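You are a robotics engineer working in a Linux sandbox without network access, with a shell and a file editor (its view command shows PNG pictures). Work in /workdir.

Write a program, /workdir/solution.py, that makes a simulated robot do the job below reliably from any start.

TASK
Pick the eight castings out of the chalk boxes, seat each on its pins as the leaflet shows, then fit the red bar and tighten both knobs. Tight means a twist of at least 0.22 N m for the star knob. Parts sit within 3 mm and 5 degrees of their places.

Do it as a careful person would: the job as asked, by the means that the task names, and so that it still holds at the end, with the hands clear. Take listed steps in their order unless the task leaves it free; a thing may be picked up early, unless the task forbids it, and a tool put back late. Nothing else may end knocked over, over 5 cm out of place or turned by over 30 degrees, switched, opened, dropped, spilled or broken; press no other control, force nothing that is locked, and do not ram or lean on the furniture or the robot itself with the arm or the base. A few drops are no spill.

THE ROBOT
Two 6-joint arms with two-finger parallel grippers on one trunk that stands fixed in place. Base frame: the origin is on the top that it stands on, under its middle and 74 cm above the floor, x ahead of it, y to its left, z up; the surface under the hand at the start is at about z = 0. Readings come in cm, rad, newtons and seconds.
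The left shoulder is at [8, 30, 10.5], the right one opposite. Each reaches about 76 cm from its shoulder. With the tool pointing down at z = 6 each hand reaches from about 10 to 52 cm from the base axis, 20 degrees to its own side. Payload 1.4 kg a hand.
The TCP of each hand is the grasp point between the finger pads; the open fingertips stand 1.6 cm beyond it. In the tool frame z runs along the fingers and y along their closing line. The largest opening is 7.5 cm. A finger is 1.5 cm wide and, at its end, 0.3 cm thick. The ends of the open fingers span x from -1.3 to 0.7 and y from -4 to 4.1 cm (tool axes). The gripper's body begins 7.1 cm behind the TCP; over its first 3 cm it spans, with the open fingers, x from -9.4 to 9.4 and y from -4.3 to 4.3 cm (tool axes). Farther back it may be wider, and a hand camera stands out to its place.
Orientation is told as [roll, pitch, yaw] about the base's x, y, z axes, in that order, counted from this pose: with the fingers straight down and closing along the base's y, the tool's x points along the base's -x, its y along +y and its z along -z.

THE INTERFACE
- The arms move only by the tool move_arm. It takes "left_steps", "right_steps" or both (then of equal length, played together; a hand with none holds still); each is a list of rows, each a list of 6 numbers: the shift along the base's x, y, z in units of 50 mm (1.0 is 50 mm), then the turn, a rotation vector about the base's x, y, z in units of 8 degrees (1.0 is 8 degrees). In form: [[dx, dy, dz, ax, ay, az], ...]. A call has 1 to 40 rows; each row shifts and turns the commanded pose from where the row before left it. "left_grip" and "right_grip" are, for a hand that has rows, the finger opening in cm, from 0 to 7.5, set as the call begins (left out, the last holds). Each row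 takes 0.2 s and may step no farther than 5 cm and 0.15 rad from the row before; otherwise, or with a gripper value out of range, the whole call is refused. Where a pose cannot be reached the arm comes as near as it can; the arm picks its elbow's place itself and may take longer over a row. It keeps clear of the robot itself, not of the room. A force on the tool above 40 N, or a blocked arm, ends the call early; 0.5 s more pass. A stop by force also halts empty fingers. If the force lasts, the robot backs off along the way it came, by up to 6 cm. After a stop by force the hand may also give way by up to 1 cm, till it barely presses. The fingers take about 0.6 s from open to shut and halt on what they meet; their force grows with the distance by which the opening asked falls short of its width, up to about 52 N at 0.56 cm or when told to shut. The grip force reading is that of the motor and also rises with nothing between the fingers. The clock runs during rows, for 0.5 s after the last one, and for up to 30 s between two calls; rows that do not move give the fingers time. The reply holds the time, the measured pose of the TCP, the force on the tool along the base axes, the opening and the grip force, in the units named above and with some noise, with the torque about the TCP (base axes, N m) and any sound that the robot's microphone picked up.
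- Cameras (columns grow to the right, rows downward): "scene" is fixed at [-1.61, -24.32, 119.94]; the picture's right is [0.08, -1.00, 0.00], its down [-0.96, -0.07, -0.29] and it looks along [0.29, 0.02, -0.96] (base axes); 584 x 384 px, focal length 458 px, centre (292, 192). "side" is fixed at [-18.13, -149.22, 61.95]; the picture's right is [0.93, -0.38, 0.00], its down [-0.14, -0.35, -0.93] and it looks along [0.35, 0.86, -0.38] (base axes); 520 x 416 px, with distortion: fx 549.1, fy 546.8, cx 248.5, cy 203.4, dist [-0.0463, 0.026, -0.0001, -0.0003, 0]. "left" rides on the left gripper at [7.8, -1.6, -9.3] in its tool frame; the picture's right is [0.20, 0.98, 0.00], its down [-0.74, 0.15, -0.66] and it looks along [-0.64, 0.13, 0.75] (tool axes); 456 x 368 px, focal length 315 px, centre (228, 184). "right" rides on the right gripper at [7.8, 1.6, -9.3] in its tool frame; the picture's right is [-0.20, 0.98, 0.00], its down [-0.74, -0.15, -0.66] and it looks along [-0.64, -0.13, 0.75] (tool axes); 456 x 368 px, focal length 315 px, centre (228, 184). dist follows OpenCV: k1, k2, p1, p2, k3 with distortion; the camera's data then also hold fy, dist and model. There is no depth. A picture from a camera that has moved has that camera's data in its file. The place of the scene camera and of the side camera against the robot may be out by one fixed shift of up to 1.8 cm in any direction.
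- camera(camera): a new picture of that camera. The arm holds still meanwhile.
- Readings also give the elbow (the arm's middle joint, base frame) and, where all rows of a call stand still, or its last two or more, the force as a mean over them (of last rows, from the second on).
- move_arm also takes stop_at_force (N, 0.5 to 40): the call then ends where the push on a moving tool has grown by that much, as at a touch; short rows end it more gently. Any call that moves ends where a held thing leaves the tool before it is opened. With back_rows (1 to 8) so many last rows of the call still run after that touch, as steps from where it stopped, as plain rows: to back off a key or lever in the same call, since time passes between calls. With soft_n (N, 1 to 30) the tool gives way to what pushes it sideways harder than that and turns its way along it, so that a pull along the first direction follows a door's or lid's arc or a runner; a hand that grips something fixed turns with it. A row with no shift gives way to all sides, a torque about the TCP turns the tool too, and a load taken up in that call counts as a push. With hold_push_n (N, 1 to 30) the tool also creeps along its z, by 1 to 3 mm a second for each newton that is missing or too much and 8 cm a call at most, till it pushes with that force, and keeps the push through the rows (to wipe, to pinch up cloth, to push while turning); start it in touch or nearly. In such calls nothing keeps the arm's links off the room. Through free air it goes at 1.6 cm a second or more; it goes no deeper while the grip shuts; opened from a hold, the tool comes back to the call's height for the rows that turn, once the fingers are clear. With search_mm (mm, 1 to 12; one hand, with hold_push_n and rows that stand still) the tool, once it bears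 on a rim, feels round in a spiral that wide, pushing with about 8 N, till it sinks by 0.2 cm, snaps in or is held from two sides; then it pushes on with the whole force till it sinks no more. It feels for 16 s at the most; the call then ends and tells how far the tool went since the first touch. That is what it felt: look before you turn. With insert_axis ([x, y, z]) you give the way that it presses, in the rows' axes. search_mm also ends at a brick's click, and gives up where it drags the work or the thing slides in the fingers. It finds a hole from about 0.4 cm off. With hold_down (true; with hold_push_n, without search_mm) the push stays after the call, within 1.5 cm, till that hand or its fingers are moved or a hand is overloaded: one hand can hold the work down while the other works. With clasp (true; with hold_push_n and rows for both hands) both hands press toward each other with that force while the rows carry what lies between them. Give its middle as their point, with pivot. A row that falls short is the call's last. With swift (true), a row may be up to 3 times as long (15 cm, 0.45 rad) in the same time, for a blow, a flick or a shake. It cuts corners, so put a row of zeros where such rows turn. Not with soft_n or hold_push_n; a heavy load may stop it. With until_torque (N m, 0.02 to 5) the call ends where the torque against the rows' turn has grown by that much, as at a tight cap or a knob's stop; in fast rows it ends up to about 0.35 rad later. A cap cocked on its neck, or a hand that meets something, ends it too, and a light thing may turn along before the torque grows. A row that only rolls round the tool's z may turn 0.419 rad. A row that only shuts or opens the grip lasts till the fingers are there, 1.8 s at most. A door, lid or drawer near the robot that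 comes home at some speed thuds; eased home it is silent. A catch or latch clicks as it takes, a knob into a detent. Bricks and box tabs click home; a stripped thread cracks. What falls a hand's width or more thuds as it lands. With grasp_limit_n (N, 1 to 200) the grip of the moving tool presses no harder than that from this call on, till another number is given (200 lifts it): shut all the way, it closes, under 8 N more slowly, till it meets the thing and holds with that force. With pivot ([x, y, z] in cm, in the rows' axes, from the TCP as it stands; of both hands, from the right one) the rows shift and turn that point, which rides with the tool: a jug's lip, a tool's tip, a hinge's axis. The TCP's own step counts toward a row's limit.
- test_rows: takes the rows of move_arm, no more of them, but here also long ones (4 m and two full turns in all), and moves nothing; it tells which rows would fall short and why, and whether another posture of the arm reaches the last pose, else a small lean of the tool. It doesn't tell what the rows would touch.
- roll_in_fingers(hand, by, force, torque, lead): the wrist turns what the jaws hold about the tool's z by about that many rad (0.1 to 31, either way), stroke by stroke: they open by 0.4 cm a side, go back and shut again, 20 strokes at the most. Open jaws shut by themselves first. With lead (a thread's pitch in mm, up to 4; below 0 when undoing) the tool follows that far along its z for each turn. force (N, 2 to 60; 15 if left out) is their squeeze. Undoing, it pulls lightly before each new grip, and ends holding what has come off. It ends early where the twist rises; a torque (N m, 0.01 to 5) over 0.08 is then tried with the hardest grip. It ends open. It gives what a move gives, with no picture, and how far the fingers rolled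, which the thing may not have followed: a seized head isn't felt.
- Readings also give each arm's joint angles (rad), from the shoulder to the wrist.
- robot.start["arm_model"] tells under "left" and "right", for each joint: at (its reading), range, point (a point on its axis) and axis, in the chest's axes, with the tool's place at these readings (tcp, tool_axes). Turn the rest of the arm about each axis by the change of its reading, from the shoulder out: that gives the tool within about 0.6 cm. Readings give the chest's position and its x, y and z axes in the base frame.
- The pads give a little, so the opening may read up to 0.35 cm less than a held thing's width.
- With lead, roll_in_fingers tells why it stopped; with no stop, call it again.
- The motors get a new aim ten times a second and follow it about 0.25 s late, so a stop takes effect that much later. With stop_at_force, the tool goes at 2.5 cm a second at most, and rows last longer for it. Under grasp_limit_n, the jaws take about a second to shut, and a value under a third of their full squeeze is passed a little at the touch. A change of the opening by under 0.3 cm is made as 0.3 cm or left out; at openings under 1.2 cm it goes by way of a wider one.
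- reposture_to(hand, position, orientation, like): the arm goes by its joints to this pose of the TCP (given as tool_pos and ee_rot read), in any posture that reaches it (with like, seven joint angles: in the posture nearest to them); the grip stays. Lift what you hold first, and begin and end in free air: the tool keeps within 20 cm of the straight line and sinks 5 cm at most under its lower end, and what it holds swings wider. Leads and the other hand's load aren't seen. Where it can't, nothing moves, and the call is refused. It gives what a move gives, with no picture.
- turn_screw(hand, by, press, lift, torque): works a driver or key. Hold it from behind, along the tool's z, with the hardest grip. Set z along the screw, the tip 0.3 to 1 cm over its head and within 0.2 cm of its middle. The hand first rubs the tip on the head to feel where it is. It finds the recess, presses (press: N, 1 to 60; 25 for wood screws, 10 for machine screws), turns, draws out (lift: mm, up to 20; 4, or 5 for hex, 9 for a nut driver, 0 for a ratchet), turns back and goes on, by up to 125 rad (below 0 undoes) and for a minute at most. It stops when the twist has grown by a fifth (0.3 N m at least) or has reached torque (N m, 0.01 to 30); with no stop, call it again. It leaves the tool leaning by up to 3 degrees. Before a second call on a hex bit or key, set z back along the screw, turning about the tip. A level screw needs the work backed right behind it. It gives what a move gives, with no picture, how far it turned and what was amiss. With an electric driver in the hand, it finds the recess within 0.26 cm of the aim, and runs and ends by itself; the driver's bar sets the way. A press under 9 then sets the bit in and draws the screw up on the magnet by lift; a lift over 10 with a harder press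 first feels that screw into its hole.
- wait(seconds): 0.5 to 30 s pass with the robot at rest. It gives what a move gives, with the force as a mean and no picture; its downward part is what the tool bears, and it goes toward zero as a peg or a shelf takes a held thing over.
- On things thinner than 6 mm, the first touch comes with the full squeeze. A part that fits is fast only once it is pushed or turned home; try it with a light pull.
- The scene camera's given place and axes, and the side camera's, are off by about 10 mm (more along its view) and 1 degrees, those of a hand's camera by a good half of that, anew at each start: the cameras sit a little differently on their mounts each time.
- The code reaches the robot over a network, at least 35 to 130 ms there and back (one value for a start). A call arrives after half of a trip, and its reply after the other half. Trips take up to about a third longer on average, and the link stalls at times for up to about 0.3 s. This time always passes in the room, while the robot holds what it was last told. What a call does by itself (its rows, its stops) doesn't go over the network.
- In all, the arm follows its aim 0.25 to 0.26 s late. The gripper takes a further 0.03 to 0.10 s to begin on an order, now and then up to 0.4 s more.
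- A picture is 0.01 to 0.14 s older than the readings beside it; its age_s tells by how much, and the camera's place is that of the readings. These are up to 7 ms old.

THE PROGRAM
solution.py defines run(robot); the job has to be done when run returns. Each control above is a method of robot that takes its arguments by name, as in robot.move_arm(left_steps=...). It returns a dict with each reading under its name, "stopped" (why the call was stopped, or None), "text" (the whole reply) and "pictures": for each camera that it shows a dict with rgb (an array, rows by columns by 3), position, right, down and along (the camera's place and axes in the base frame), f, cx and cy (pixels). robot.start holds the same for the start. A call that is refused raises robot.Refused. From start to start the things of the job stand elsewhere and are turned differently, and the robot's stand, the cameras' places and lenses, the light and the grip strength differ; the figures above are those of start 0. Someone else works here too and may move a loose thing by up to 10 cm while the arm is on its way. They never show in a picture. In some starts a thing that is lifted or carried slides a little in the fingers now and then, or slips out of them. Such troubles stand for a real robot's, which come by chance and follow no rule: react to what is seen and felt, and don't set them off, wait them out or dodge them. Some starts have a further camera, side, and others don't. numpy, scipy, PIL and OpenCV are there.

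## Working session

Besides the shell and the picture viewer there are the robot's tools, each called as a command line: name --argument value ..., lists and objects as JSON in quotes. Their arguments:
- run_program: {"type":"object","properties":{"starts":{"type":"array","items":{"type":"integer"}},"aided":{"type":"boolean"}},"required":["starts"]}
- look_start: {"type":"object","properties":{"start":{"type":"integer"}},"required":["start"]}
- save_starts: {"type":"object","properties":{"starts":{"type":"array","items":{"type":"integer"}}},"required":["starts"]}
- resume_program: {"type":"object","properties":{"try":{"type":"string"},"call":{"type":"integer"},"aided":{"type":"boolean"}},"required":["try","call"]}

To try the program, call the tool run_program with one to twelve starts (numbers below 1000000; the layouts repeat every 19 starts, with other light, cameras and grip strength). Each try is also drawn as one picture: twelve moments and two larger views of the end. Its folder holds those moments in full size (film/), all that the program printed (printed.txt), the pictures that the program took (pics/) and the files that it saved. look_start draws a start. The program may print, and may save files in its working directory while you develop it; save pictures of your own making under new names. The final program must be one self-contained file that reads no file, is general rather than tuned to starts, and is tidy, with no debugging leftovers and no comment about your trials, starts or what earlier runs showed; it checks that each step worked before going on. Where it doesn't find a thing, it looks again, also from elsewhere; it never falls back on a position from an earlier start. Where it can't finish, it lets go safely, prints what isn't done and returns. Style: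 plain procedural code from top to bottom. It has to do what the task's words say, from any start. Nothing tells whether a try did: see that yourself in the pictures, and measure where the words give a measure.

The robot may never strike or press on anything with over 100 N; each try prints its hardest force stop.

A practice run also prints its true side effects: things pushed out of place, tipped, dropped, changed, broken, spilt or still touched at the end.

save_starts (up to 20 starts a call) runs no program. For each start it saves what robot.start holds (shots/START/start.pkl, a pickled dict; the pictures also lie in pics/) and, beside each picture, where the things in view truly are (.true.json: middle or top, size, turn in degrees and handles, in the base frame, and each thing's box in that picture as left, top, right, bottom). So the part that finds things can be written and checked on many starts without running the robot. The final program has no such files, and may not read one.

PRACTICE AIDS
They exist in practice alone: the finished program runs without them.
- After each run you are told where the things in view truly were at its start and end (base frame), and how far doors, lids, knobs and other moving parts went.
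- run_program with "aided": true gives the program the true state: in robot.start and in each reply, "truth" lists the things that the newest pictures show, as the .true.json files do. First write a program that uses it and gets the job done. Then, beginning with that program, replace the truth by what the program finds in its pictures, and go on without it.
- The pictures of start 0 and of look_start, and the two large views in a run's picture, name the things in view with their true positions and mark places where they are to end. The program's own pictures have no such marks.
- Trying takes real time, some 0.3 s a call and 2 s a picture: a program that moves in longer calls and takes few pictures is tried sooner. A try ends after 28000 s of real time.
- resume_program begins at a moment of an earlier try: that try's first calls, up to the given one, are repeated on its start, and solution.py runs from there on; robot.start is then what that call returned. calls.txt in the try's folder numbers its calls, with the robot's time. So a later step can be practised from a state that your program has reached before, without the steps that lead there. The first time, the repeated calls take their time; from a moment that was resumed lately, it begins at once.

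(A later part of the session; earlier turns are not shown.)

View /workdir/v/a.png

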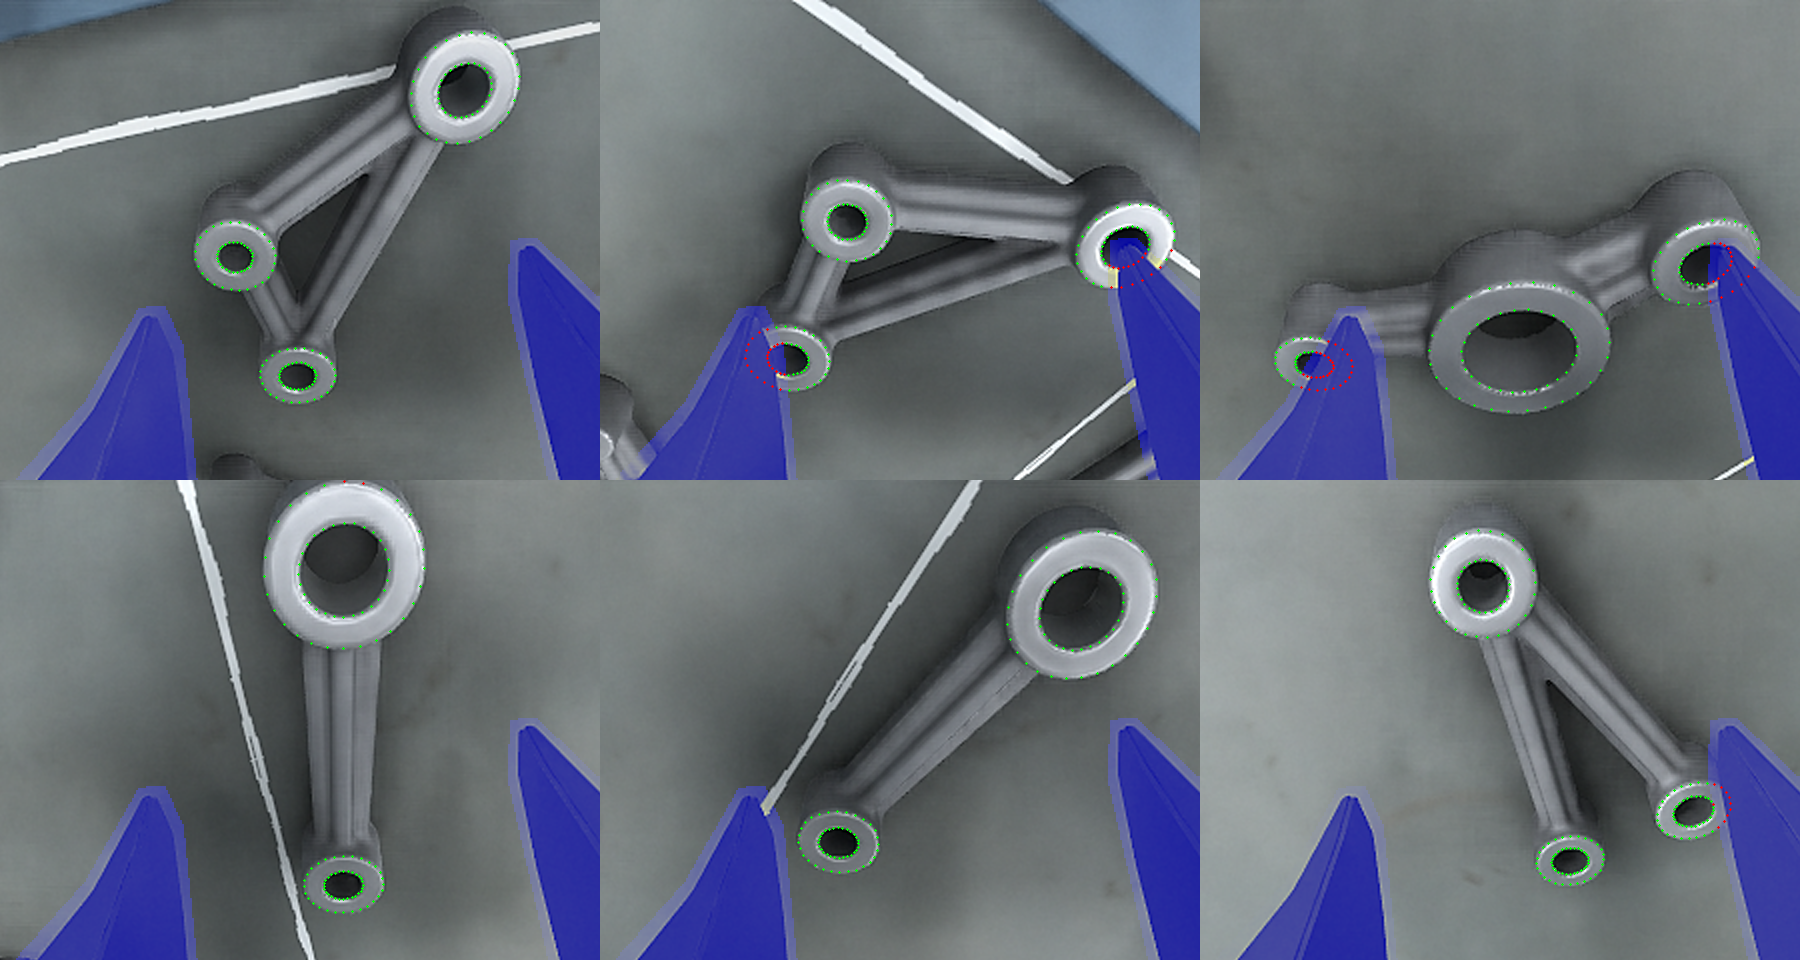

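```bash
cd /workdir && ls -la . src && cat build.sh
```

```text
.:
total 44996
drwxr-xr-x  8 agent agent     4096 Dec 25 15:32 .
drwxr-xr-x 22 root  root      4096 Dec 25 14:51 ..
-rw-r--r--  1 agent agent 15119549 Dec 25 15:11 V.pkl
-rw-r--r--  1 agent agent     1071 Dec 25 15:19 a1.py
-rw-r--r--  1 agent agent     2776 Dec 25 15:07 ba.py
-rw-r--r--  1 agent agent 15409157 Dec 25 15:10 ba2.pkl
-rw-r--r--  1 agent agent     1640 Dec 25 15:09 ba2.py
-rw-r--r--  1 agent agent      935 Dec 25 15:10 ba3.py
-rw-r--r--  1 agent agent     1516 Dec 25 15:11 ba4.py
-rwxr-xr-x  1 agent agent       47 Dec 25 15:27 build.sh
-rw-r--r--  1 agent agent     1589 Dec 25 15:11 cal.py
-rw-r--r--  1 agent agent     1250 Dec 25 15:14 dev.py
-rw-r--r--  1 agent agent     1487 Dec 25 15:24 fing.py
-rw-r--r--  1 agent agent     2277 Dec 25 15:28 fing2.py
-rw-r--r--  1 agent agent     1806 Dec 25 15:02 kin.py
drwxr-xr-x  2 agent agent     4096 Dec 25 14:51 pics
drwxr-xr-x  5 agent agent     4096 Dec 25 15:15 runs
drwxr-xr-x 21 agent agent     4096 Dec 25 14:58 shots
-rw-r--r--  1 agent agent    21275 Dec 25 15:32 sol.py
-rw-r--r--  1 agent agent     1116 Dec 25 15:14 solution.py
drwxr-xr-x  2 agent agent     4096 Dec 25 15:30 src
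drwxr-xr-x  3 agent agent     4096 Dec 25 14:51 start0
-rw-r--r--  1 agent agent     1468 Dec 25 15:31 t_app.py
-rw-r--r--  1 agent agent     3213 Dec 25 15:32 t_hand.py
-rw-r--r--  1 agent agent      862 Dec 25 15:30 t_scene.py
-rw-r--r--  1 agent agent      347 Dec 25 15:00 truth.py
drwxr-xr-x  2 agent agent     4096 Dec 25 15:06 v
-rw-r--r--  1 agent agent 15408305 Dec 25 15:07 views.pkl
-rw-r--r--  1 agent agent      757 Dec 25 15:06 vis.py

src:
total 36
drwxr-xr-x 2 agent agent 4096 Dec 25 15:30 .
drwxr-xr-x 8 agent agent 4096 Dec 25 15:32 ..
-rw-r--r-- 1 agent agent 3301 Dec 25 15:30 00_head.py
-rw-r--r-- 1 agent agent 2919 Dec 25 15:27 10_geom.py
-rw-r--r-- 1 agent agent 4875 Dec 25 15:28 20_edges.py
-rw-r--r-- 1 agent agent 2993 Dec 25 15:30 30_models.py
-rw-r--r-- 1 agent agent 7187 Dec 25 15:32 40_find.py
#!/bin/bash
cd /workdir; cat src/*.py > sol.py
```

```bash
cd /workdir && cat src/00_head.py src/10_geom.py src/20_edges.py
```

```text
"""Load the pin jig: seat eight castings, fit the red keeper bar, tighten both star knobs.

Lengths are in cm and angles in rad. A pose is a 4 x 4 matrix. The scene camera gives the rough
places. The hand cameras give the exact ones: they see the fingers, the thing between them and
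the yellow outlines on the jig in one picture, so the arms' own errors drop out.
"""
import cv2
import numpy as np
from numpy.linalg import inv, norm
from scipy.ndimage import map_coordinates
from scipy.optimize import least_squares
from scipy.spatial.transform import Rotation

DEG = np.pi / 180
PIXEL_WEIGHT = 0.5

# ---------------------------------------------------------------- the robot

SIDES = ("left", "right")
BASE = {"left": (6.0, 30.0), "right": (6.0, -30.0)}
SHOULDER_Z, SHOULDER_OUT, UPPER_ARM, FOREARM = 10.5, 2.0, 26.4, (24.5, 6.0)
WRIST, HAND, TCP_OUT = 7.39, 16.64, 4.4
DOWN = np.diag([-1.0, 1.0, -1.0, 1.0])
OPEN, TIP = 7.5, 1.6
# A finger's outline as its camera sees it, in tool axes, y counted from the gripping face.
FINGER_OUTLINE = np.array([[0.52, 2.23, -4.33], [0.57, 0.85, -1.17], [0.62, 0.31, 1.56],
                           [0.56, 0.05, 1.5], [-0.55, 0.04, 1.46], [-2.81, 0.12, -0.99]])
# Its cross sections: z, least x, greatest x, inner y, outer y.
FINGER_SECTIONS = [(1.55, -0.55, 0.62, 0.0, 0.3), (-1.15, -2.9, 0.6, 0.05, 0.85),
                   (-4.3, -5.8, 0.7, 0.15, 2.3), (-7.0, -7.5, 0.9, 0.3, 3.6)]

# ---------------------------------------------------------------- the work

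# A casting is a set of bosses (x, y, radius, bore radius) joined by webs (boss, boss, half
# width at each end). Boss 0 lies under the bar; x points from there to the edge of the jig.
CASTING_HEIGHT, WEB_HEIGHT = 2.0, 1.4
SHAPES = {
    "steering arm": dict(bosses=[(0, 0, 1.1, 0.5), (3.4, 0, 1.1, 0.5), (8.2, 2.6, 1.2, 0.6)],
                         webs=[(0, 1, 0.92, 0.92), (1, 2, 0.92, 0.72)]),
    "hub carrier": dict(bosses=[(0, 0, 1.1, 0.5), (4.4, 0, 2.1, 1.3), (8.4, 2.4, 0.9, 0.4)],
                        webs=[(0, 1, 0.82, 1.3), (1, 2, 1.1, 0.61)]),
    "drop link": dict(bosses=[(0, 0, 1.1, 0.5), (8.0, 0, 1.5, 0.8)], webs=[(0, 1, 0.71, 0.9)]),
    "caliper bracket": dict(bosses=[(0, 0, 1.1, 0.5), (8.4, 0, 1.1, 0.5), (3.0, 2.9, 1.0, 0.4)],
                            webs=[(0, 1, 0.61, 0.61), (1, 2, 0.61, 0.61), (0, 2, 0.61, 0.61)]),
    "wishbone": dict(bosses=[(0, 0, 1.1, 0.5), (7.8, 1.8, 1.0, 0.5), (7.8, -1.8, 1.0, 0.5)],
                     webs=[(0, 1, 0.62, 0.62), (0, 2, 0.62, 0.62)]),
}
# The nests in the leaflet's order: shape, hand (-1 is its mirror image), row, y on the jig.
NESTS = {
    "far steering arm": ("steering arm", 1, 1, 9.48), "far hub carrier": ("hub carrier", -1, 1, 4.21),
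    "drop link": ("drop link", 1, 1, -3.61), "far caliper bracket": ("caliper bracket", -1, 1, -9.43),
    "near caliper bracket": ("caliper bracket", 1, -1, 12.23), "wishbone": ("wishbone", 1, -1, 3.61),
    "near steering arm": ("steering arm", -1, -1, -4.97), "near hub carrier": ("hub carrier", 1, -1, -10.23),
}
ROW_X, OUTLINE_GAP = 1.52, 0.1
# The jig's origin is the middle of its plate's top.
PLATE_HALF, PLATE_TOP = (12.5, 17.8), 1.2
PAD_TOP, PIN_TOP, POST_TOP, STUD_TOP, STUD_Y = 0.5, 3.6, 2.5, 4.4, 15.8
JIG_CELL = 0.05
RIM_IN, RIM_OUT, RIM_Z = 0.02, 0.05, 0.03

# ---------------------------------------------------------------- poses

def turn(x=0.0, y=0.0, z=0.0):
    """The pose that turns by this rotation vector."""
    T = np.eye(4)
    T[:3, :3] = cv2.Rodrigues(np.array([x, y, z], float))[0]
    return T


def shift(x=0.0, y=0.0, z=0.0):
    T = np.eye(4)
    T[:3, 3] = x, y, z
    return T


def flat(x, y, yaw, z=0.0):
    """The pose of a thing that lies level."""
    return shift(x, y, z) @ turn(z=yaw)


def twist(v):
    """The pose of six numbers: rotation vector, then shift."""
    return shift(*v[3:6]) @ turn(*v[:3])


def untwist(T):
    return np.r_[Rotation.from_matrix(T[:3, :3]).as_rotvec(), T[:3, 3]]


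def yaw_of(T):
    return np.arctan2(T[1, 0] - T[0, 1], T[0, 0] + T[1, 1])


def tilt_of(T):
    return np.arccos(np.clip(T[2, 2], -1, 1))


def levelled(T, z=None):
    return flat(T[0, 3], T[1, 3], yaw_of(T), T[2, 3] if z is None else z)


def apply(T, points):
    return np.asarray(points) @ T[:3, :3].T + T[:3, 3]


def at_height(xy, z):
    xy = np.asarray(xy, float)
    return np.concatenate([xy, np.broadcast_to(z, xy.shape[:-1])[..., None]], -1)


def spokes(count):
    angles = np.arange(count) * 2 * np.pi / count
    return np.c_[np.cos(angles), np.sin(angles)]


def wrap(angle):
    return (angle + np.pi) % (2 * np.pi) - np.pi


def forward(side, q):
    """The tool's pose at joint angles (azimuth, shoulder, elbow, pitch, yaw, roll)."""
    return (shift(*BASE[side], SHOULDER_Z) @ turn(z=q[0]) @ shift(SHOULDER_OUT) @ turn(y=q[1])
            @ shift(z=UPPER_ARM) @ turn(y=q[2] - np.pi / 2) @ shift(FOREARM[0], 0, FOREARM[1])
            @ turn(y=q[3] - np.pi / 2) @ shift(z=-WRIST) @ turn(x=q[4]) @ shift(z=-HAND)
            @ turn(z=q[5]) @ shift(-TCP_OUT) @ DOWN)


def inverse(side, T):
    """The joint angles for one tool pose or a stack of them; NaN where it is too far."""
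    x, z = T[..., :3, 0], T[..., :3, 2]
    w = T[..., :3, 3] - TCP_OUT * x - HAND * z - [*BASE[side], SHOULDER_Z]
    azimuth = np.arctan2(w[..., 1], w[..., 0])
    c, s = np.cos(azimuth), np.sin(azimuth)
    yaw = np.arcsin(np.clip(c * z[..., 1] - s * z[..., 0], -1, 1))
    pitch = np.arctan2(-c * z[..., 0] - s * z[..., 1], -z[..., 2])
    ahead = np.stack([c * np.cos(pitch), s * np.cos(pitch), -np.sin(pitch)], -1)
    roll = np.arctan2(-(x * np.cross(ahead, z)).sum(-1), -(x * ahead).sum(-1))
    r = np.hypot(w[..., 0], w[..., 1]) - SHOULDER_OUT + WRIST * np.sin(pitch)
    h = w[..., 2] + WRIST * np.cos(pitch)
    length = np.hypot(*FOREARM)
    with np.errstate(invalid="ignore"):
        bend = np.arccos((r * r + h * h - UPPER_ARM ** 2 - length ** 2) / (2 * UPPER_ARM * length))
    shoulder = np.arctan2(r, h) - np.arctan2(length * np.sin(bend), UPPER_ARM + length * np.cos(bend))
    elbow = bend + np.arctan2(FOREARM[1], FOREARM[0])
    return np.stack([azimuth, shoulder, elbow, pitch + np.pi - shoulder - elbow, yaw, roll], -1)

# ---------------------------------------------------------------- pictures and edges

def prepared(picture):
    """Adds the given camera pose and the channels that the finders work on."""
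    rgb = picture["rgb"].astype(np.float32)
    axes = Rotation.from_matrix(np.c_[picture["right"], picture["down"], picture["along"]])
    given = shift(*picture["position"])
    given[:3, :3] = axes.as_matrix()
    grey = rgb.mean(2)
    return dict(picture, given=given, pose=given, colour=rgb,
                shade=cv2.GaussianBlur(np.log(grey + 30), (0, 0), 0.7),
                red=cv2.GaussianBlur(np.log((rgb[..., 0] + 30) / (rgb[..., 1] + 30)), (0, 0), 0.7),
                hidden=np.zeros(grey.shape, np.float32))


def project(pic, T, points):
    """The pixels of points of a thing whose pose is T."""
    p = apply(inv(pic["pose"]) @ T, points)
    return p[..., :2] / np.maximum(p[..., 2:], 0.1) * pic["f"] + [pic["cx"], pic["cy"]]


def on_plane(pic, camera, pixels, z):
    """Where the rays of these pixels meet the plane at height z, and how far off that is."""
    rays = at_height((pixels - [pic["cx"], pic["cy"]]) / pic["f"], 1.0) @ camera[:3, :3].T
    depth = (z - camera[2, 3]) / np.minimum(rays[..., 2], -1e-3)
    return camera[:2, 3] + rays[..., :2] * depth[..., None], depth


def sample(image, pixels):
    uv = (pixels.reshape(-1, pixels.shape[-2], 2) - 0.5).astype(np.float32)
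    values = [cv2.remap(image, uv[i:i + 30000], None, cv2.INTER_LINEAR, borderMode=cv2.BORDER_REPLICATE)
              for i in range(0, len(uv), 30000)]
    return np.concatenate(values).reshape(pixels.shape[:-1] + image.shape[2:])


def in_sight(pic, pixels):
    rows, columns = pic["hidden"].shape
    inside = ((pixels > 2) & (pixels < [columns - 2, rows - 2])).all(-1)
    return inside & (sample(pic["hidden"], pixels) < 0.5)


def edge_points(points, along, brighter):
    """Edge model: each point with a step along its edge and a step toward the brighter side."""
    return np.stack([points, points + 0.02 * along, points + 0.02 * brighter], 1)


def level_edges(xy, z, brighter):
    return edge_points(at_height(xy, z), at_height(brighter[:, ::-1] * [-1, 1], 0.0), at_height(brighter, 0.0))


def edge_pixels(pic, T, edges):
    uv = project(pic, T, edges)
    normal = (uv[:, 1] - uv[:, 0])[:, ::-1] * [-1, 1]
    normal *= (np.sign((normal * (uv[:, 2] - uv[:, 0])).sum(1)) / (norm(normal, axis=1) + 1e-9))[:, None]
    return uv[:, 0], normal


def best_shift(pic, channel, edges, T, shifts, blur=1.5):
    """Of T moved by each of these shifts, the pose whose edges match best, and its score."""
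    image = cv2.GaussianBlur(pic[channel], (0, 0), blur)
    normal = edge_pixels(pic, T, edges)[1] * blur
    uv = project(pic, T, edges[:, 0] + shifts[:, None])
    slope = sample(image, uv + normal) - sample(image, uv - normal)
    score = (np.tanh(slope / 0.12) * in_sight(pic, uv)).mean(1)
    return T @ shift(*shifts[score.argmax()]), score.max()


def solve(residuals, v, steps, soft):
    """Gauss-Newton steps on robustly weighted pixel errors and a unit prior around zero."""
    for _ in range(steps):
        r = residuals(v)
        jacobian = np.stack([(residuals(v + 1e-3 * d) - r) / 1e-3 for d in np.eye(len(v))], 1)
        weighted = jacobian.T / (1 + (r / soft) ** 2) * PIXEL_WEIGHT
        v = v - np.linalg.solve(weighted @ jacobian + np.eye(len(v)), weighted @ r + v)
    return v


def fit_edges(pic, channel, edges, prior, spread, start=None, reaches=(6, 4, 2.5, 1.5)):
    """The pose near the prior that lays the model on the picture's edges.

    spread is the prior's uncertainty as a twist. Also tells which points found their edge
    and which are in sight.
    """
    v = np.zeros(6) if start is None else untwist(inv(prior) @ start) / spread
    for reach in reaches:
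        uv, normal = edge_pixels(pic, prior @ twist(v * spread), edges)
        steps = np.arange(-reach - 1, reach + 1.1, 0.25)
        profile = sample(pic[channel], uv[:, None] + steps[:, None] * normal[:, None])
        slope, steps = profile[:, 8:] - profile[:, :-8], steps[4:-4]
        pick = (slope * np.exp(-0.5 * (steps / reach) ** 2)).argmax(1)
        seen = in_sight(pic, uv)
        good = seen & (slope[np.arange(len(uv)), pick] > 0.06) & (abs(steps[pick]) < reach)
        goal = ((uv + steps[pick, None] * normal) * normal).sum(1)

        def errors(v):
            return ((project(pic, prior @ twist(v * spread), edges[:, 0]) * normal).sum(1) - goal)[good]

        v = solve(errors, v, 3, reach / 3)
    good[good] = abs(errors(v)) < 1.0
    return prior @ twist(v * spread), good, seen


def grid_of(*spans):
    """All points of a grid, each axis given as (half width, step)."""
    axes = [np.arange(-half, half + 1e-6, step) for half, step in spans]
    return np.stack(np.meshgrid(*axes, indexing="ij"), -1).reshape(-1, len(spans))
```

```bash
cd /workdir && cat src/30_models.py src/40_find.py; cat t_hand.py; cat dev.py; cat truth.py vis.py
```

```text
# ---------------------------------------------------------------- models of the things

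def casting_model(name):
    """Bosses, webs, edges and nest of a casting, about the middle of its underside."""
    shape, hand, row, y = NESTS[name]
    bosses = np.array(SHAPES[shape]["bosses"], float) * [1, hand, 1, 1]
    middle = bosses[:, :2].mean(0)
    bosses[:, :2] -= middle
    ring = spokes(28)
    edges = [level_edges(np.r_[b[:2] + ring * (b[3] + RIM_IN), b[:2] + ring * (b[2] - RIM_OUT)],
                         CASTING_HEIGHT - RIM_Z, np.r_[ring, -ring]) for b in bosses]
    return dict(name=name, shape=shape, hand=hand, middle=middle, bosses=bosses, webs=SHAPES[shape]["webs"],
                edges=np.concatenate(edges), height=CASTING_HEIGHT,
                nest=flat(row * ROW_X, y, np.pi * (row < 0), PAD_TOP) @ shift(*middle))


def outline_distance(model, xy):
    """How far points lie outside a casting's outline, seen from above."""
    bosses = model["bosses"]
    distance = (norm(xy[:, None] - bosses[:, :2], axis=2) - bosses[:, 2]).min(1)
    for i, j, half_i, half_j in model["webs"]:
        start, span = bosses[i, :2], bosses[j, :2] - bosses[i, :2]
        t = np.clip((xy - start) @ span / (span @ span), 0, 1)
        distance = np.minimum(distance, norm(xy - start - t[:, None] * span, axis=1) - half_i - t * (half_j - half_i))
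    return distance


def jig_map():
    """The distance to the nearest yellow outline, on a grid of JIG_CELL over the plate."""
    xy = grid_of((PLATE_HALF[0] + 2, JIG_CELL), (PLATE_HALF[1] + 2, JIG_CELL))
    distance = np.min([outline_distance(model, apply(inv(model["nest"]), at_height(xy, 0.0))[:, :2])
                       for model in map(casting_model, NESTS)], 0) - OUTLINE_GAP
    return distance.reshape(len(np.unique(xy[:, 0])), -1)


def finger_edges(gap):
    edges = []
    for way in (-1, 1):
        corners = (FINGER_OUTLINE + [0, gap / 2, 0]) * [1, way, 1]
        outward = [(0, way, 0), (0, way, 0), (0, 0, 1), (-0.5, -way, 0.5), (-1, -way, 0)]
        for start, end, out, count in zip(corners, corners[1:], outward, (10, 10, 3, 4, 14)):
            points = start + (np.arange(count)[:, None] + 0.5) / count * (end - start)
            edges.append(edge_points(points, (end - start) / norm(end - start), np.array(out, float)))
    return np.concatenate(edges)


def finger_mask(pic, tool, gap):
    """1 where the hand hides the view of its own camera."""
    mask = np.zeros(pic["shade"].shape, np.uint8)
    for way in (-1, 1):
        corners = [project(pic, tool, [(x, way * (gap / 2 + y), z) for x, y in
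                                       ((back, inner), (front, inner), (front, outer))])
                   for z, back, front, inner, outer in FINGER_SECTIONS]
        for pair in zip(corners, corners[1:]):
            cv2.fillConvexPoly(mask, cv2.convexHull(np.concatenate(pair).astype(np.int32)), 1)
    mask[-45:] = 1
    return cv2.dilate(mask, np.ones((7, 7), np.uint8)).astype(np.float32)

# ---------------------------------------------------------------- finding things in a picture

def yellow_lines(pic):
    """The pixels along the middle of thin yellow lines."""
    rgb = np.log(pic["colour"] + 30)
    yellow = cv2.GaussianBlur((rgb[..., 0] + rgb[..., 1]) / 2 - rgb[..., 2], (0, 0), 1.3)
    gy, gx = np.gradient(yellow)
    gxy, gxx = np.gradient(gx)
    gyy = np.gradient(gy, axis=0)
    curve = (gxx + gyy) / 2 - np.hypot((gxx - gyy) / 2, gxy)
    angle = 0.5 * np.arctan2(2 * gxy, gxx - gyy) + np.pi / 2
    nx, ny = np.cos(angle), np.sin(angle)
    step = -(gx * nx + gy * ny) / np.minimum(curve, -1e-6)
    around = cv2.blur(pic["shade"], (9, 9))
    line = (curve < -0.014) & (abs(step) < 0.6) & (pic["shade"] > around) & (pic["red"] < 0.25) & (pic["hidden"] == 0)
    rows, columns = np.nonzero(line)
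    return np.c_[columns + 0.5 + (step * nx)[line], rows + 0.5 + (step * ny)[line]]


def off_outline(outlines, xy):
    cells = (xy + np.add(PLATE_HALF, 2)) / JIG_CELL
    return map_coordinates(outlines, np.moveaxis(cells, -1, 0), order=1, mode="nearest")


def fit_jig(pic, outlines, prior, spread, search):
    """The jig's pose that lays its outlines on the picture's yellow lines, and how many points agree."""
    pixels = yellow_lines(pic)
    xy, depth = on_plane(pic, inv(prior) @ pic["pose"], pixels, 0.0)
    near = (abs(xy) < np.add(PLATE_HALF, search)).all(1)
    pixels, xy, scale = pixels[near], xy[near], pic["f"] / depth[near]
    if len(pixels) < 60:
        return prior, 0
    shifts = grid_of((search, 0.2), (search, 0.2))
    score = np.exp(-(off_outline(outlines, xy[::3] - shifts[:, None]) / 0.25) ** 2).mean(1)

    def errors(v):
        camera = inv(prior @ twist(v * spread)) @ pic["pose"]
        return off_outline(outlines, on_plane(pic, camera, pixels, 0.0)[0]) * scale

    v = np.r_[0, 0, 0, shifts[score.argmax()], 0] / spread
    for soft in (6, 3, 1.5, 0.7):
        v = solve(errors, v, 3, soft)
    return prior @ twist(v * spread), int((abs(errors(v)) < 0.8).sum())


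def top_view(pic, channel, corner, size, cell, z):
    """A channel resampled on the plane at height z, rows along x and columns along y."""
    x, y = (corner[i] + cell * np.arange(int(size[i] / cell)) for i in (0, 1))
    points = at_height(np.stack(np.meshgrid(x, y, indexing="ij"), -1), z)
    pixels = project(pic, np.eye(4), points)
    return sample(pic[channel], pixels), in_sight(pic, pixels)


def peaks(image, floor, apart, most):
    """The highest local maxima, as (row, column)."""
    top = (image >= cv2.dilate(image, np.ones((apart, apart), np.uint8))) & (image > floor)
    return np.argwhere(top)[np.argsort(-image[top])[:most]]


def ring_response(view, visible, radius, bore, cell):
    """How much each place of a top view looks like a bright boss with a dark bore."""
    reach = int((radius + 0.45) / cell)
    r = np.hypot(*np.mgrid[-reach:reach + 1, -reach:reach + 1]) * cell
    zones = [r < bore, (r > bore + 0.08) & (r < radius - 0.05), (r > radius + 0.08) & (r < radius + 0.45)]
    hole, face, rim = (cv2.filter2D(view, -1, (zone / zone.sum()).astype(np.float32)) for zone in zones)
    quarters = []
    for way in spokes(4):
        zone = zones[1] & (np.tensordot(way, np.mgrid[-reach:reach + 1, -reach:reach + 1], 1) * cell > 0.6 * r)
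        quarters.append(cv2.filter2D(view, -1, (zone / zone.sum()).astype(np.float32)))
    return np.where(visible, np.minimum(np.min(quarters, 0) - hole, 2 * (face - rim) + 0.1), 0).astype(np.float32)


def casting_template(model, blur):
    """Points on and around a casting, with the shade expected there."""
    xy = grid_of((7.0, 0.2), (5.0, 0.2))
    outside = outline_distance(model, xy)
    r = norm(xy[:, None] - model["bosses"][:, :2], axis=2)

    def smooth(values, width):
        return cv2.GaussianBlur(values.reshape(71, -1).astype(np.float32), (0, 0), width / 0.2).ravel()

    def within(radii):
        return np.clip((radii - r).max(1) / 0.2 + 0.5, 0, 1)

    value = np.where(outside < -0.1, 0.15, -0.6 * smooth(outside < 0, 0.8))
    value += within(model["bosses"][:, 2] - 0.05) * (0.5 - value)
    value += within(model["bosses"][:, 3]) * (-0.7 - value)
    z = np.select([within(model["bosses"][:, 2] + 0.3) > 0, outside < 0], [CASTING_HEIGHT, WEB_HEIGHT], 0.7)
    return at_height(xy, z)[outside < 0.6], smooth(value, blur)[outside < 0.6]


def likeness(pic, template, poses):
    """The correlation of the picture with a template at each pose, less for what is out of sight."""
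    points, value = template
    world = np.einsum("kij,nj->kni", poses[:, :3, :3], points) + poses[:, None, :3, 3]
    pixels = project(pic, np.eye(4), world)
    weight = in_sight(pic, pixels).astype(np.float32)
    count = weight.sum(1, keepdims=True) + 1e-6
    seen = sample(pic["shade"], pixels)
    seen = (seen - (seen * weight).sum(1, keepdims=True) / count) * weight
    value = (value - (value * weight).sum(1, keepdims=True) / count) * weight
    spread = ((seen ** 2).sum(1) + 0.05 ** 2 * count[:, 0]) * ((value ** 2).sum(1) + 1e-6)
    return (seen * value).sum(1) / np.sqrt(spread) * np.sqrt(weight.mean(1))


def spot_castings(pic, models, corner, size, cell):
    """Likely places of these castings on the table within an area: (likeness, name, pose), best first."""
    view, visible = top_view(pic, "shade", corner, size, cell, CASTING_HEIGHT)
    rings = {(r, bore): ring_response(view, visible, r, bore, cell)
             for r, bore in {tuple(b[2:]) for model in models for b in model["bosses"]}}
    loose = {key: cv2.dilate(image, np.ones((3, 3), np.uint8)) for key, image in rings.items()}
    angles = np.arange(180) * 2 * DEG
    turns = np.array([turn(z=angle)[:2, :2] for angle in angles])
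    blur = max(0.08, 0.6 * pic["pose"][2, 3] / pic["f"])
    found = []
    for model in models:
        bosses, template, tried = model["bosses"], casting_template(model, blur), []
        for anchor in bosses[:2]:
            spots = corner + cell * peaks(rings[tuple(anchor[2:])], 0.03, int(1.2 / cell) | 1, 60)
            places = spots[:, None, None] + np.einsum("aij,bj->abi", turns, bosses[:, :2] - anchor[:2])
            for spot, place in zip(spots, places):
                cells = (place - corner)[..., ::-1] / cell + 0.5
                fit = np.mean([np.tanh(sample(loose[tuple(b[2:])], cells[None, :, i])[0] / 0.2)
                               for i, b in enumerate(bosses)], 0)
                tried += [(fit[a], flat(*spot, angles[a]) @ shift(*-anchor[:2]))
                          for a, _ in peaks(fit[:, None], 0.1, 9, 3)]
        poses = np.array([T for _, T in sorted(tried, key=lambda entry: -entry[0])[:60]]).reshape(-1, 4, 4)
        if not len(poses):
            continue
        for T in poses[np.argsort(-likeness(pic, template, poses))[:6]]:
            for step in (0.2, 0.1, 0.1):
                options = T @ np.array([flat(x * step, y * step, a * step / 4) for x, y, a in grid_of(*[(1, 1)] * 3)])
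                scores = likeness(pic, template, options)
                T = options[scores.argmax()]
            found.append((scores.max(), model["name"], T))
    return sorted(found, key=lambda entry: -entry[0])
from sol import *
import pickle,time,truth,kin
from t_app import TN
from vis import save,grid
np.set_printoptions(precision=3,suppress=True,linewidth=170)
models={n:casting_model(n) for n in NESTS}; OUT=jig_map()
s,log=pickle.load(open('runs/003_start10/log.pkl','rb'))
s4,log4=pickle.load(open('runs/004_start10/log.pkl','rb')); L=[r for r in log4 if r['pictures']]
M=np.array([inv(kin.tool(r['before'],'right'))@prepared(r['pictures']['right'])['given'] for r in L]).mean(0); NOM=kin.pose(kin.ortho(M[:3,:3]),M[:3,3]); print(NOM)
p=prepared(s['pictures']['right']); p['pose']=NOM
T=best_shift(p,'shade',finger_edges(7.5),np.eye(4),grid_of(*[(1.6,.16)]*3),2.5)[0]
T,g,_=fit_edges(p,'shade',finger_edges(7.5),np.eye(4),np.array([.01,.01,.01,.6,.6,.6]),T); MOUNT=inv(T)@NOM; print(untwist(T),g.mean())
hid=finger_mask(dict(p,pose=MOUNT),np.eye(4),7.5)
obs=[];J0=flat(32.7,-25.1,0,1.2); t=time.time()
for r in log[1:33]:
    p=prepared(r['pictures']['right']); p['hidden']=hid; tool=p['given']@inv(NOM); p['pose']=tool@MOUNT
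    J,n=fit_jig(p,OUT,J0,np.array([.05,.05,.05,1.5,1.5,1]),2.4)
    print(n,end=' ')
    if n>200: obs.append((inverse('right',tool),inv(J)@p['pose']))
print(time.time()-t)
def res(x):
    return np.r_[np.ravel([untwist(inv(forward('right',q+x[4:10])@twist(np.r_[x[10:13],0,0,0])@MOUNT)@flat(*x[:4])@C)*[15,15,15,1,1,1] for q,C in obs])/.08,x[4:10]/.035,x[10:13]/.01]
o=least_squares(res,np.r_[32.7,-25,0,1.2,np.zeros(9)],loss='soft_l1'); x=o.x; print(x[:4],np.degrees(x[4:]),(o.fun[:-9].reshape(-1,6)*.08).std(0))
ims=[];D={}
for r in L[7:]:
    p=prepared(r['pictures']['right']); p['hidden']=hid; tool=forward('right',inverse('right',p['given']@inv(NOM))+x[4:10])@twist(np.r_[x[10:13],0,0,0]); p['pose']=tool@MOUNT
    if r['tag']=='knob': continue
    t=time.time(); F=spot_castings(p,list(models.values()),tool[:2,3]-12,(24,24),.1); t=time.time()-t
    if not F: print('none'); continue
    sc,n,T=F[0]; m=models[n]
    T2,g,seen=fit_edges(p,'shade',m['edges'],T,np.array([.015,.015,.05,.5,.5,.5]))
    b=m['bosses']; mid=((b[:,:2]+b[:,2:3]).max(0)+(b[:,:2]-b[:,2:3]).min(0))/2
    tr=[x_ for x_ in truth.things(10) if x_['name']==TN[n]][0]
    print(r['tag'],n,round(sc,2),[(f[1],round(f[0],2)) for f in F if f[1]!=n][:1],'good',g.sum(),seen.sum(),'err',apply(T2,[*mid,1])-tr['centre'],np.degrees([*untwist(inv(levelled(T2))@T2)[:2],wrap(yaw_of(T2)-(tr['yaw']+90)*DEG)]),round(t,1))
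    uv,nn=edge_pixels(p,T2,m['edges']); st=np.arange(-5,5.1,.25); pr=sample(p['shade'],uv[:,None]+st[:,None]*nn[:,None]); sl=pr[:,8:]-pr[:,:-8]
    xy=on_plane(p,inv(T2)@p['pose'],uv+st[4:-4][sl.argmax(1),None]*nn,1.97)[0].reshape(len(b),2,28,2); ok=(seen&(sl.max(1)>.08)).reshape(len(b),2,28)
    for i in range(len(b)):
        for k in (0,1): D.setdefault((m['shape'],i,k),[]).extend(norm(xy[i,k]-b[i,:2],axis=1)[ok[i,k]])
    im=cv2.resize(p['rgb'],None,fx=2,fy=2,interpolation=cv2.INTER_CUBIC); im[cv2.resize(hid,None,fx=2,fy=2)>.5,2]=160
    for u,gg in zip(project(p,T2,m['edges'][:,0]),g): cv2.circle(im,tuple(int(a*2) for a in u),1,(0,255,0) if gg else (255,0,0),-1)
    ims.append(im[:480,160:760])
print({k:round(float(np.median(v)),3) for k,v in D.items()})
save('a',grid(ims[::2][:6],3))
import pickle,time
import numpy as np
exec(open('/workdir/kin.py').read())
np.set_printoptions(precision=3,suppress=True,linewidth=150)
class Dev:
    def __init__(s,robot,h):
        s.robot=robot;s.h=h;s.m=arm_model(robot.start,h);s.r=robot.start;s.cmd=tool(robot.start,h);s.log=[]
    def go(s,T,grip=None,hold=0,step=4,tag='',**kw):
        C=s.cmd;h=s.h
        d=T[:3,3]-C[:3,3]; w=logr(T[:3,:3]@C[:3,:3].T)
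        n=int(max(1,np.ceil(np.linalg.norm(d)/step),np.ceil(np.linalg.norm(w)/.14)))
        kw[h+'_steps']=[list(np.r_[d/n/5,np.degrees(w)/n/8])]*n+[[0]*6]*hold
        if grip is not None: kw[h+'_grip']=grip
        r=s.robot.move_arm(**kw); s.r=r; s.cmd=T; r['cmd']=T; r['tag']=tag; s.log.append(r)
        if r['stopped']: print('STOP',r['stopped'])
        return r
    def P(s,x,y,z,yaw=0,lean=0):
        az=np.arctan2(y-s.m['pt'][0][1],x-6)
        return pose(rotv(np.radians(lean)*np.array([np.sin(az),-np.cos(az),0]))@rotv([0,0,np.radians(yaw)])@DOWN,[x,y,z])
    def pic(s,tag='',cam=None):
        r=s.robot.camera(camera=cam or s.h); r['tag']=tag; r['before']={k:v for k,v in s.r.items() if k not in('pictures','before')}; s.log.append(r); return r
    def save(s): pickle.dump((s.robot.start,s.log),open('log.pkl','wb'))
import json,glob
def things(s):
    out=[]
    for c in ['scene','side','left','right']:
        try: t=json.load(open(f'shots/{s}/pics/000_{c}.true.json'))['things']
        except FileNotFoundError: continue
        for x in t:
            if not any(o['name']==x['name'] and o['centre']==x['centre'] for o in out): out.append(x)
    return out
import numpy as np,cv2,pickle
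from kin import *
np.set_printoptions(precision=3,suppress=True,linewidth=170)
def proj(T,p,P):
    c=(P-T[:3,3])@T[:3,:3]
    return np.stack([p['cx']+p['f']*c[...,0]/c[...,2],p['cy']+p['f']*c[...,1]/c[...,2]],-1)
def topview(p,T,x0,x1,y0,y1,z,res,img=None):
    xs=np.arange(x1,x0,-res); ys=np.arange(y1,y0,-res)
    X,Y=np.meshgrid(xs,ys,indexing='ij')
    uv=proj(T,p,np.stack([X,Y,0*X+z],-1)).astype(np.float32)-0.5
    return cv2.remap(p['rgb'] if img is None else img,uv[...,0],uv[...,1],cv2.INTER_CUBIC)
def grid(l,n):
    l=list(l)
    while len(l)%n: l.append(l[0]*0)
    return np.vstack([np.hstack(l[i:i+n]) for i in range(0,len(l),n)])
def save(n,im): cv2.imwrite('v/'+n+'.png',im[...,::-1] if im.ndim==3 else im)
```

look_start --start 10

```text
time_s: 0.0
left_tool_pos: [40.03, 29.26, 11.48]
left_ee_rot: [-0.022, -0.005, 0.005]
left_wrist_force: [0.6, 0.2, 0.2]
left_torque: [-0.03, -0.02, -0.04]
left_finger_gap: 7.49
left_grasp_force: 0.2
left_joint angles: [0.009, 0.435, 0.0, 1.333, 1.368, 1.548, 0.016]
left_elbow: [19.1, 29.89, 34.41]
right_tool_pos: [18.69, -62.89, 11.56]
right_ee_rot: [0.009, 0.009, -0.022]
right_wrist_force: [-0.1, -0.5, -0.7]
right_torque: [0.0, -0.01, -0.03]
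right_finger_gap: 7.49
right_grasp_force: 0.1
right_joint angles: [-1.091, 0.396, 0.0, 1.386, 1.37, 1.574, -1.068]
right_elbow: [11.59, -40.81, 34.91]
chest position: [0.0, -0.01, 10.49]
chest axes: [[1.0, 0.0, 0.0], [0.0, 1.0, 0.0], [0.0, 0.0, 1.0]]
pictures: runs/005_start10/pics/000_scene.png, runs/005_start10/pics/000_right.png, runs/005_start10/pics/000_left.png, runs/005_start10/pics/000_side.png
```

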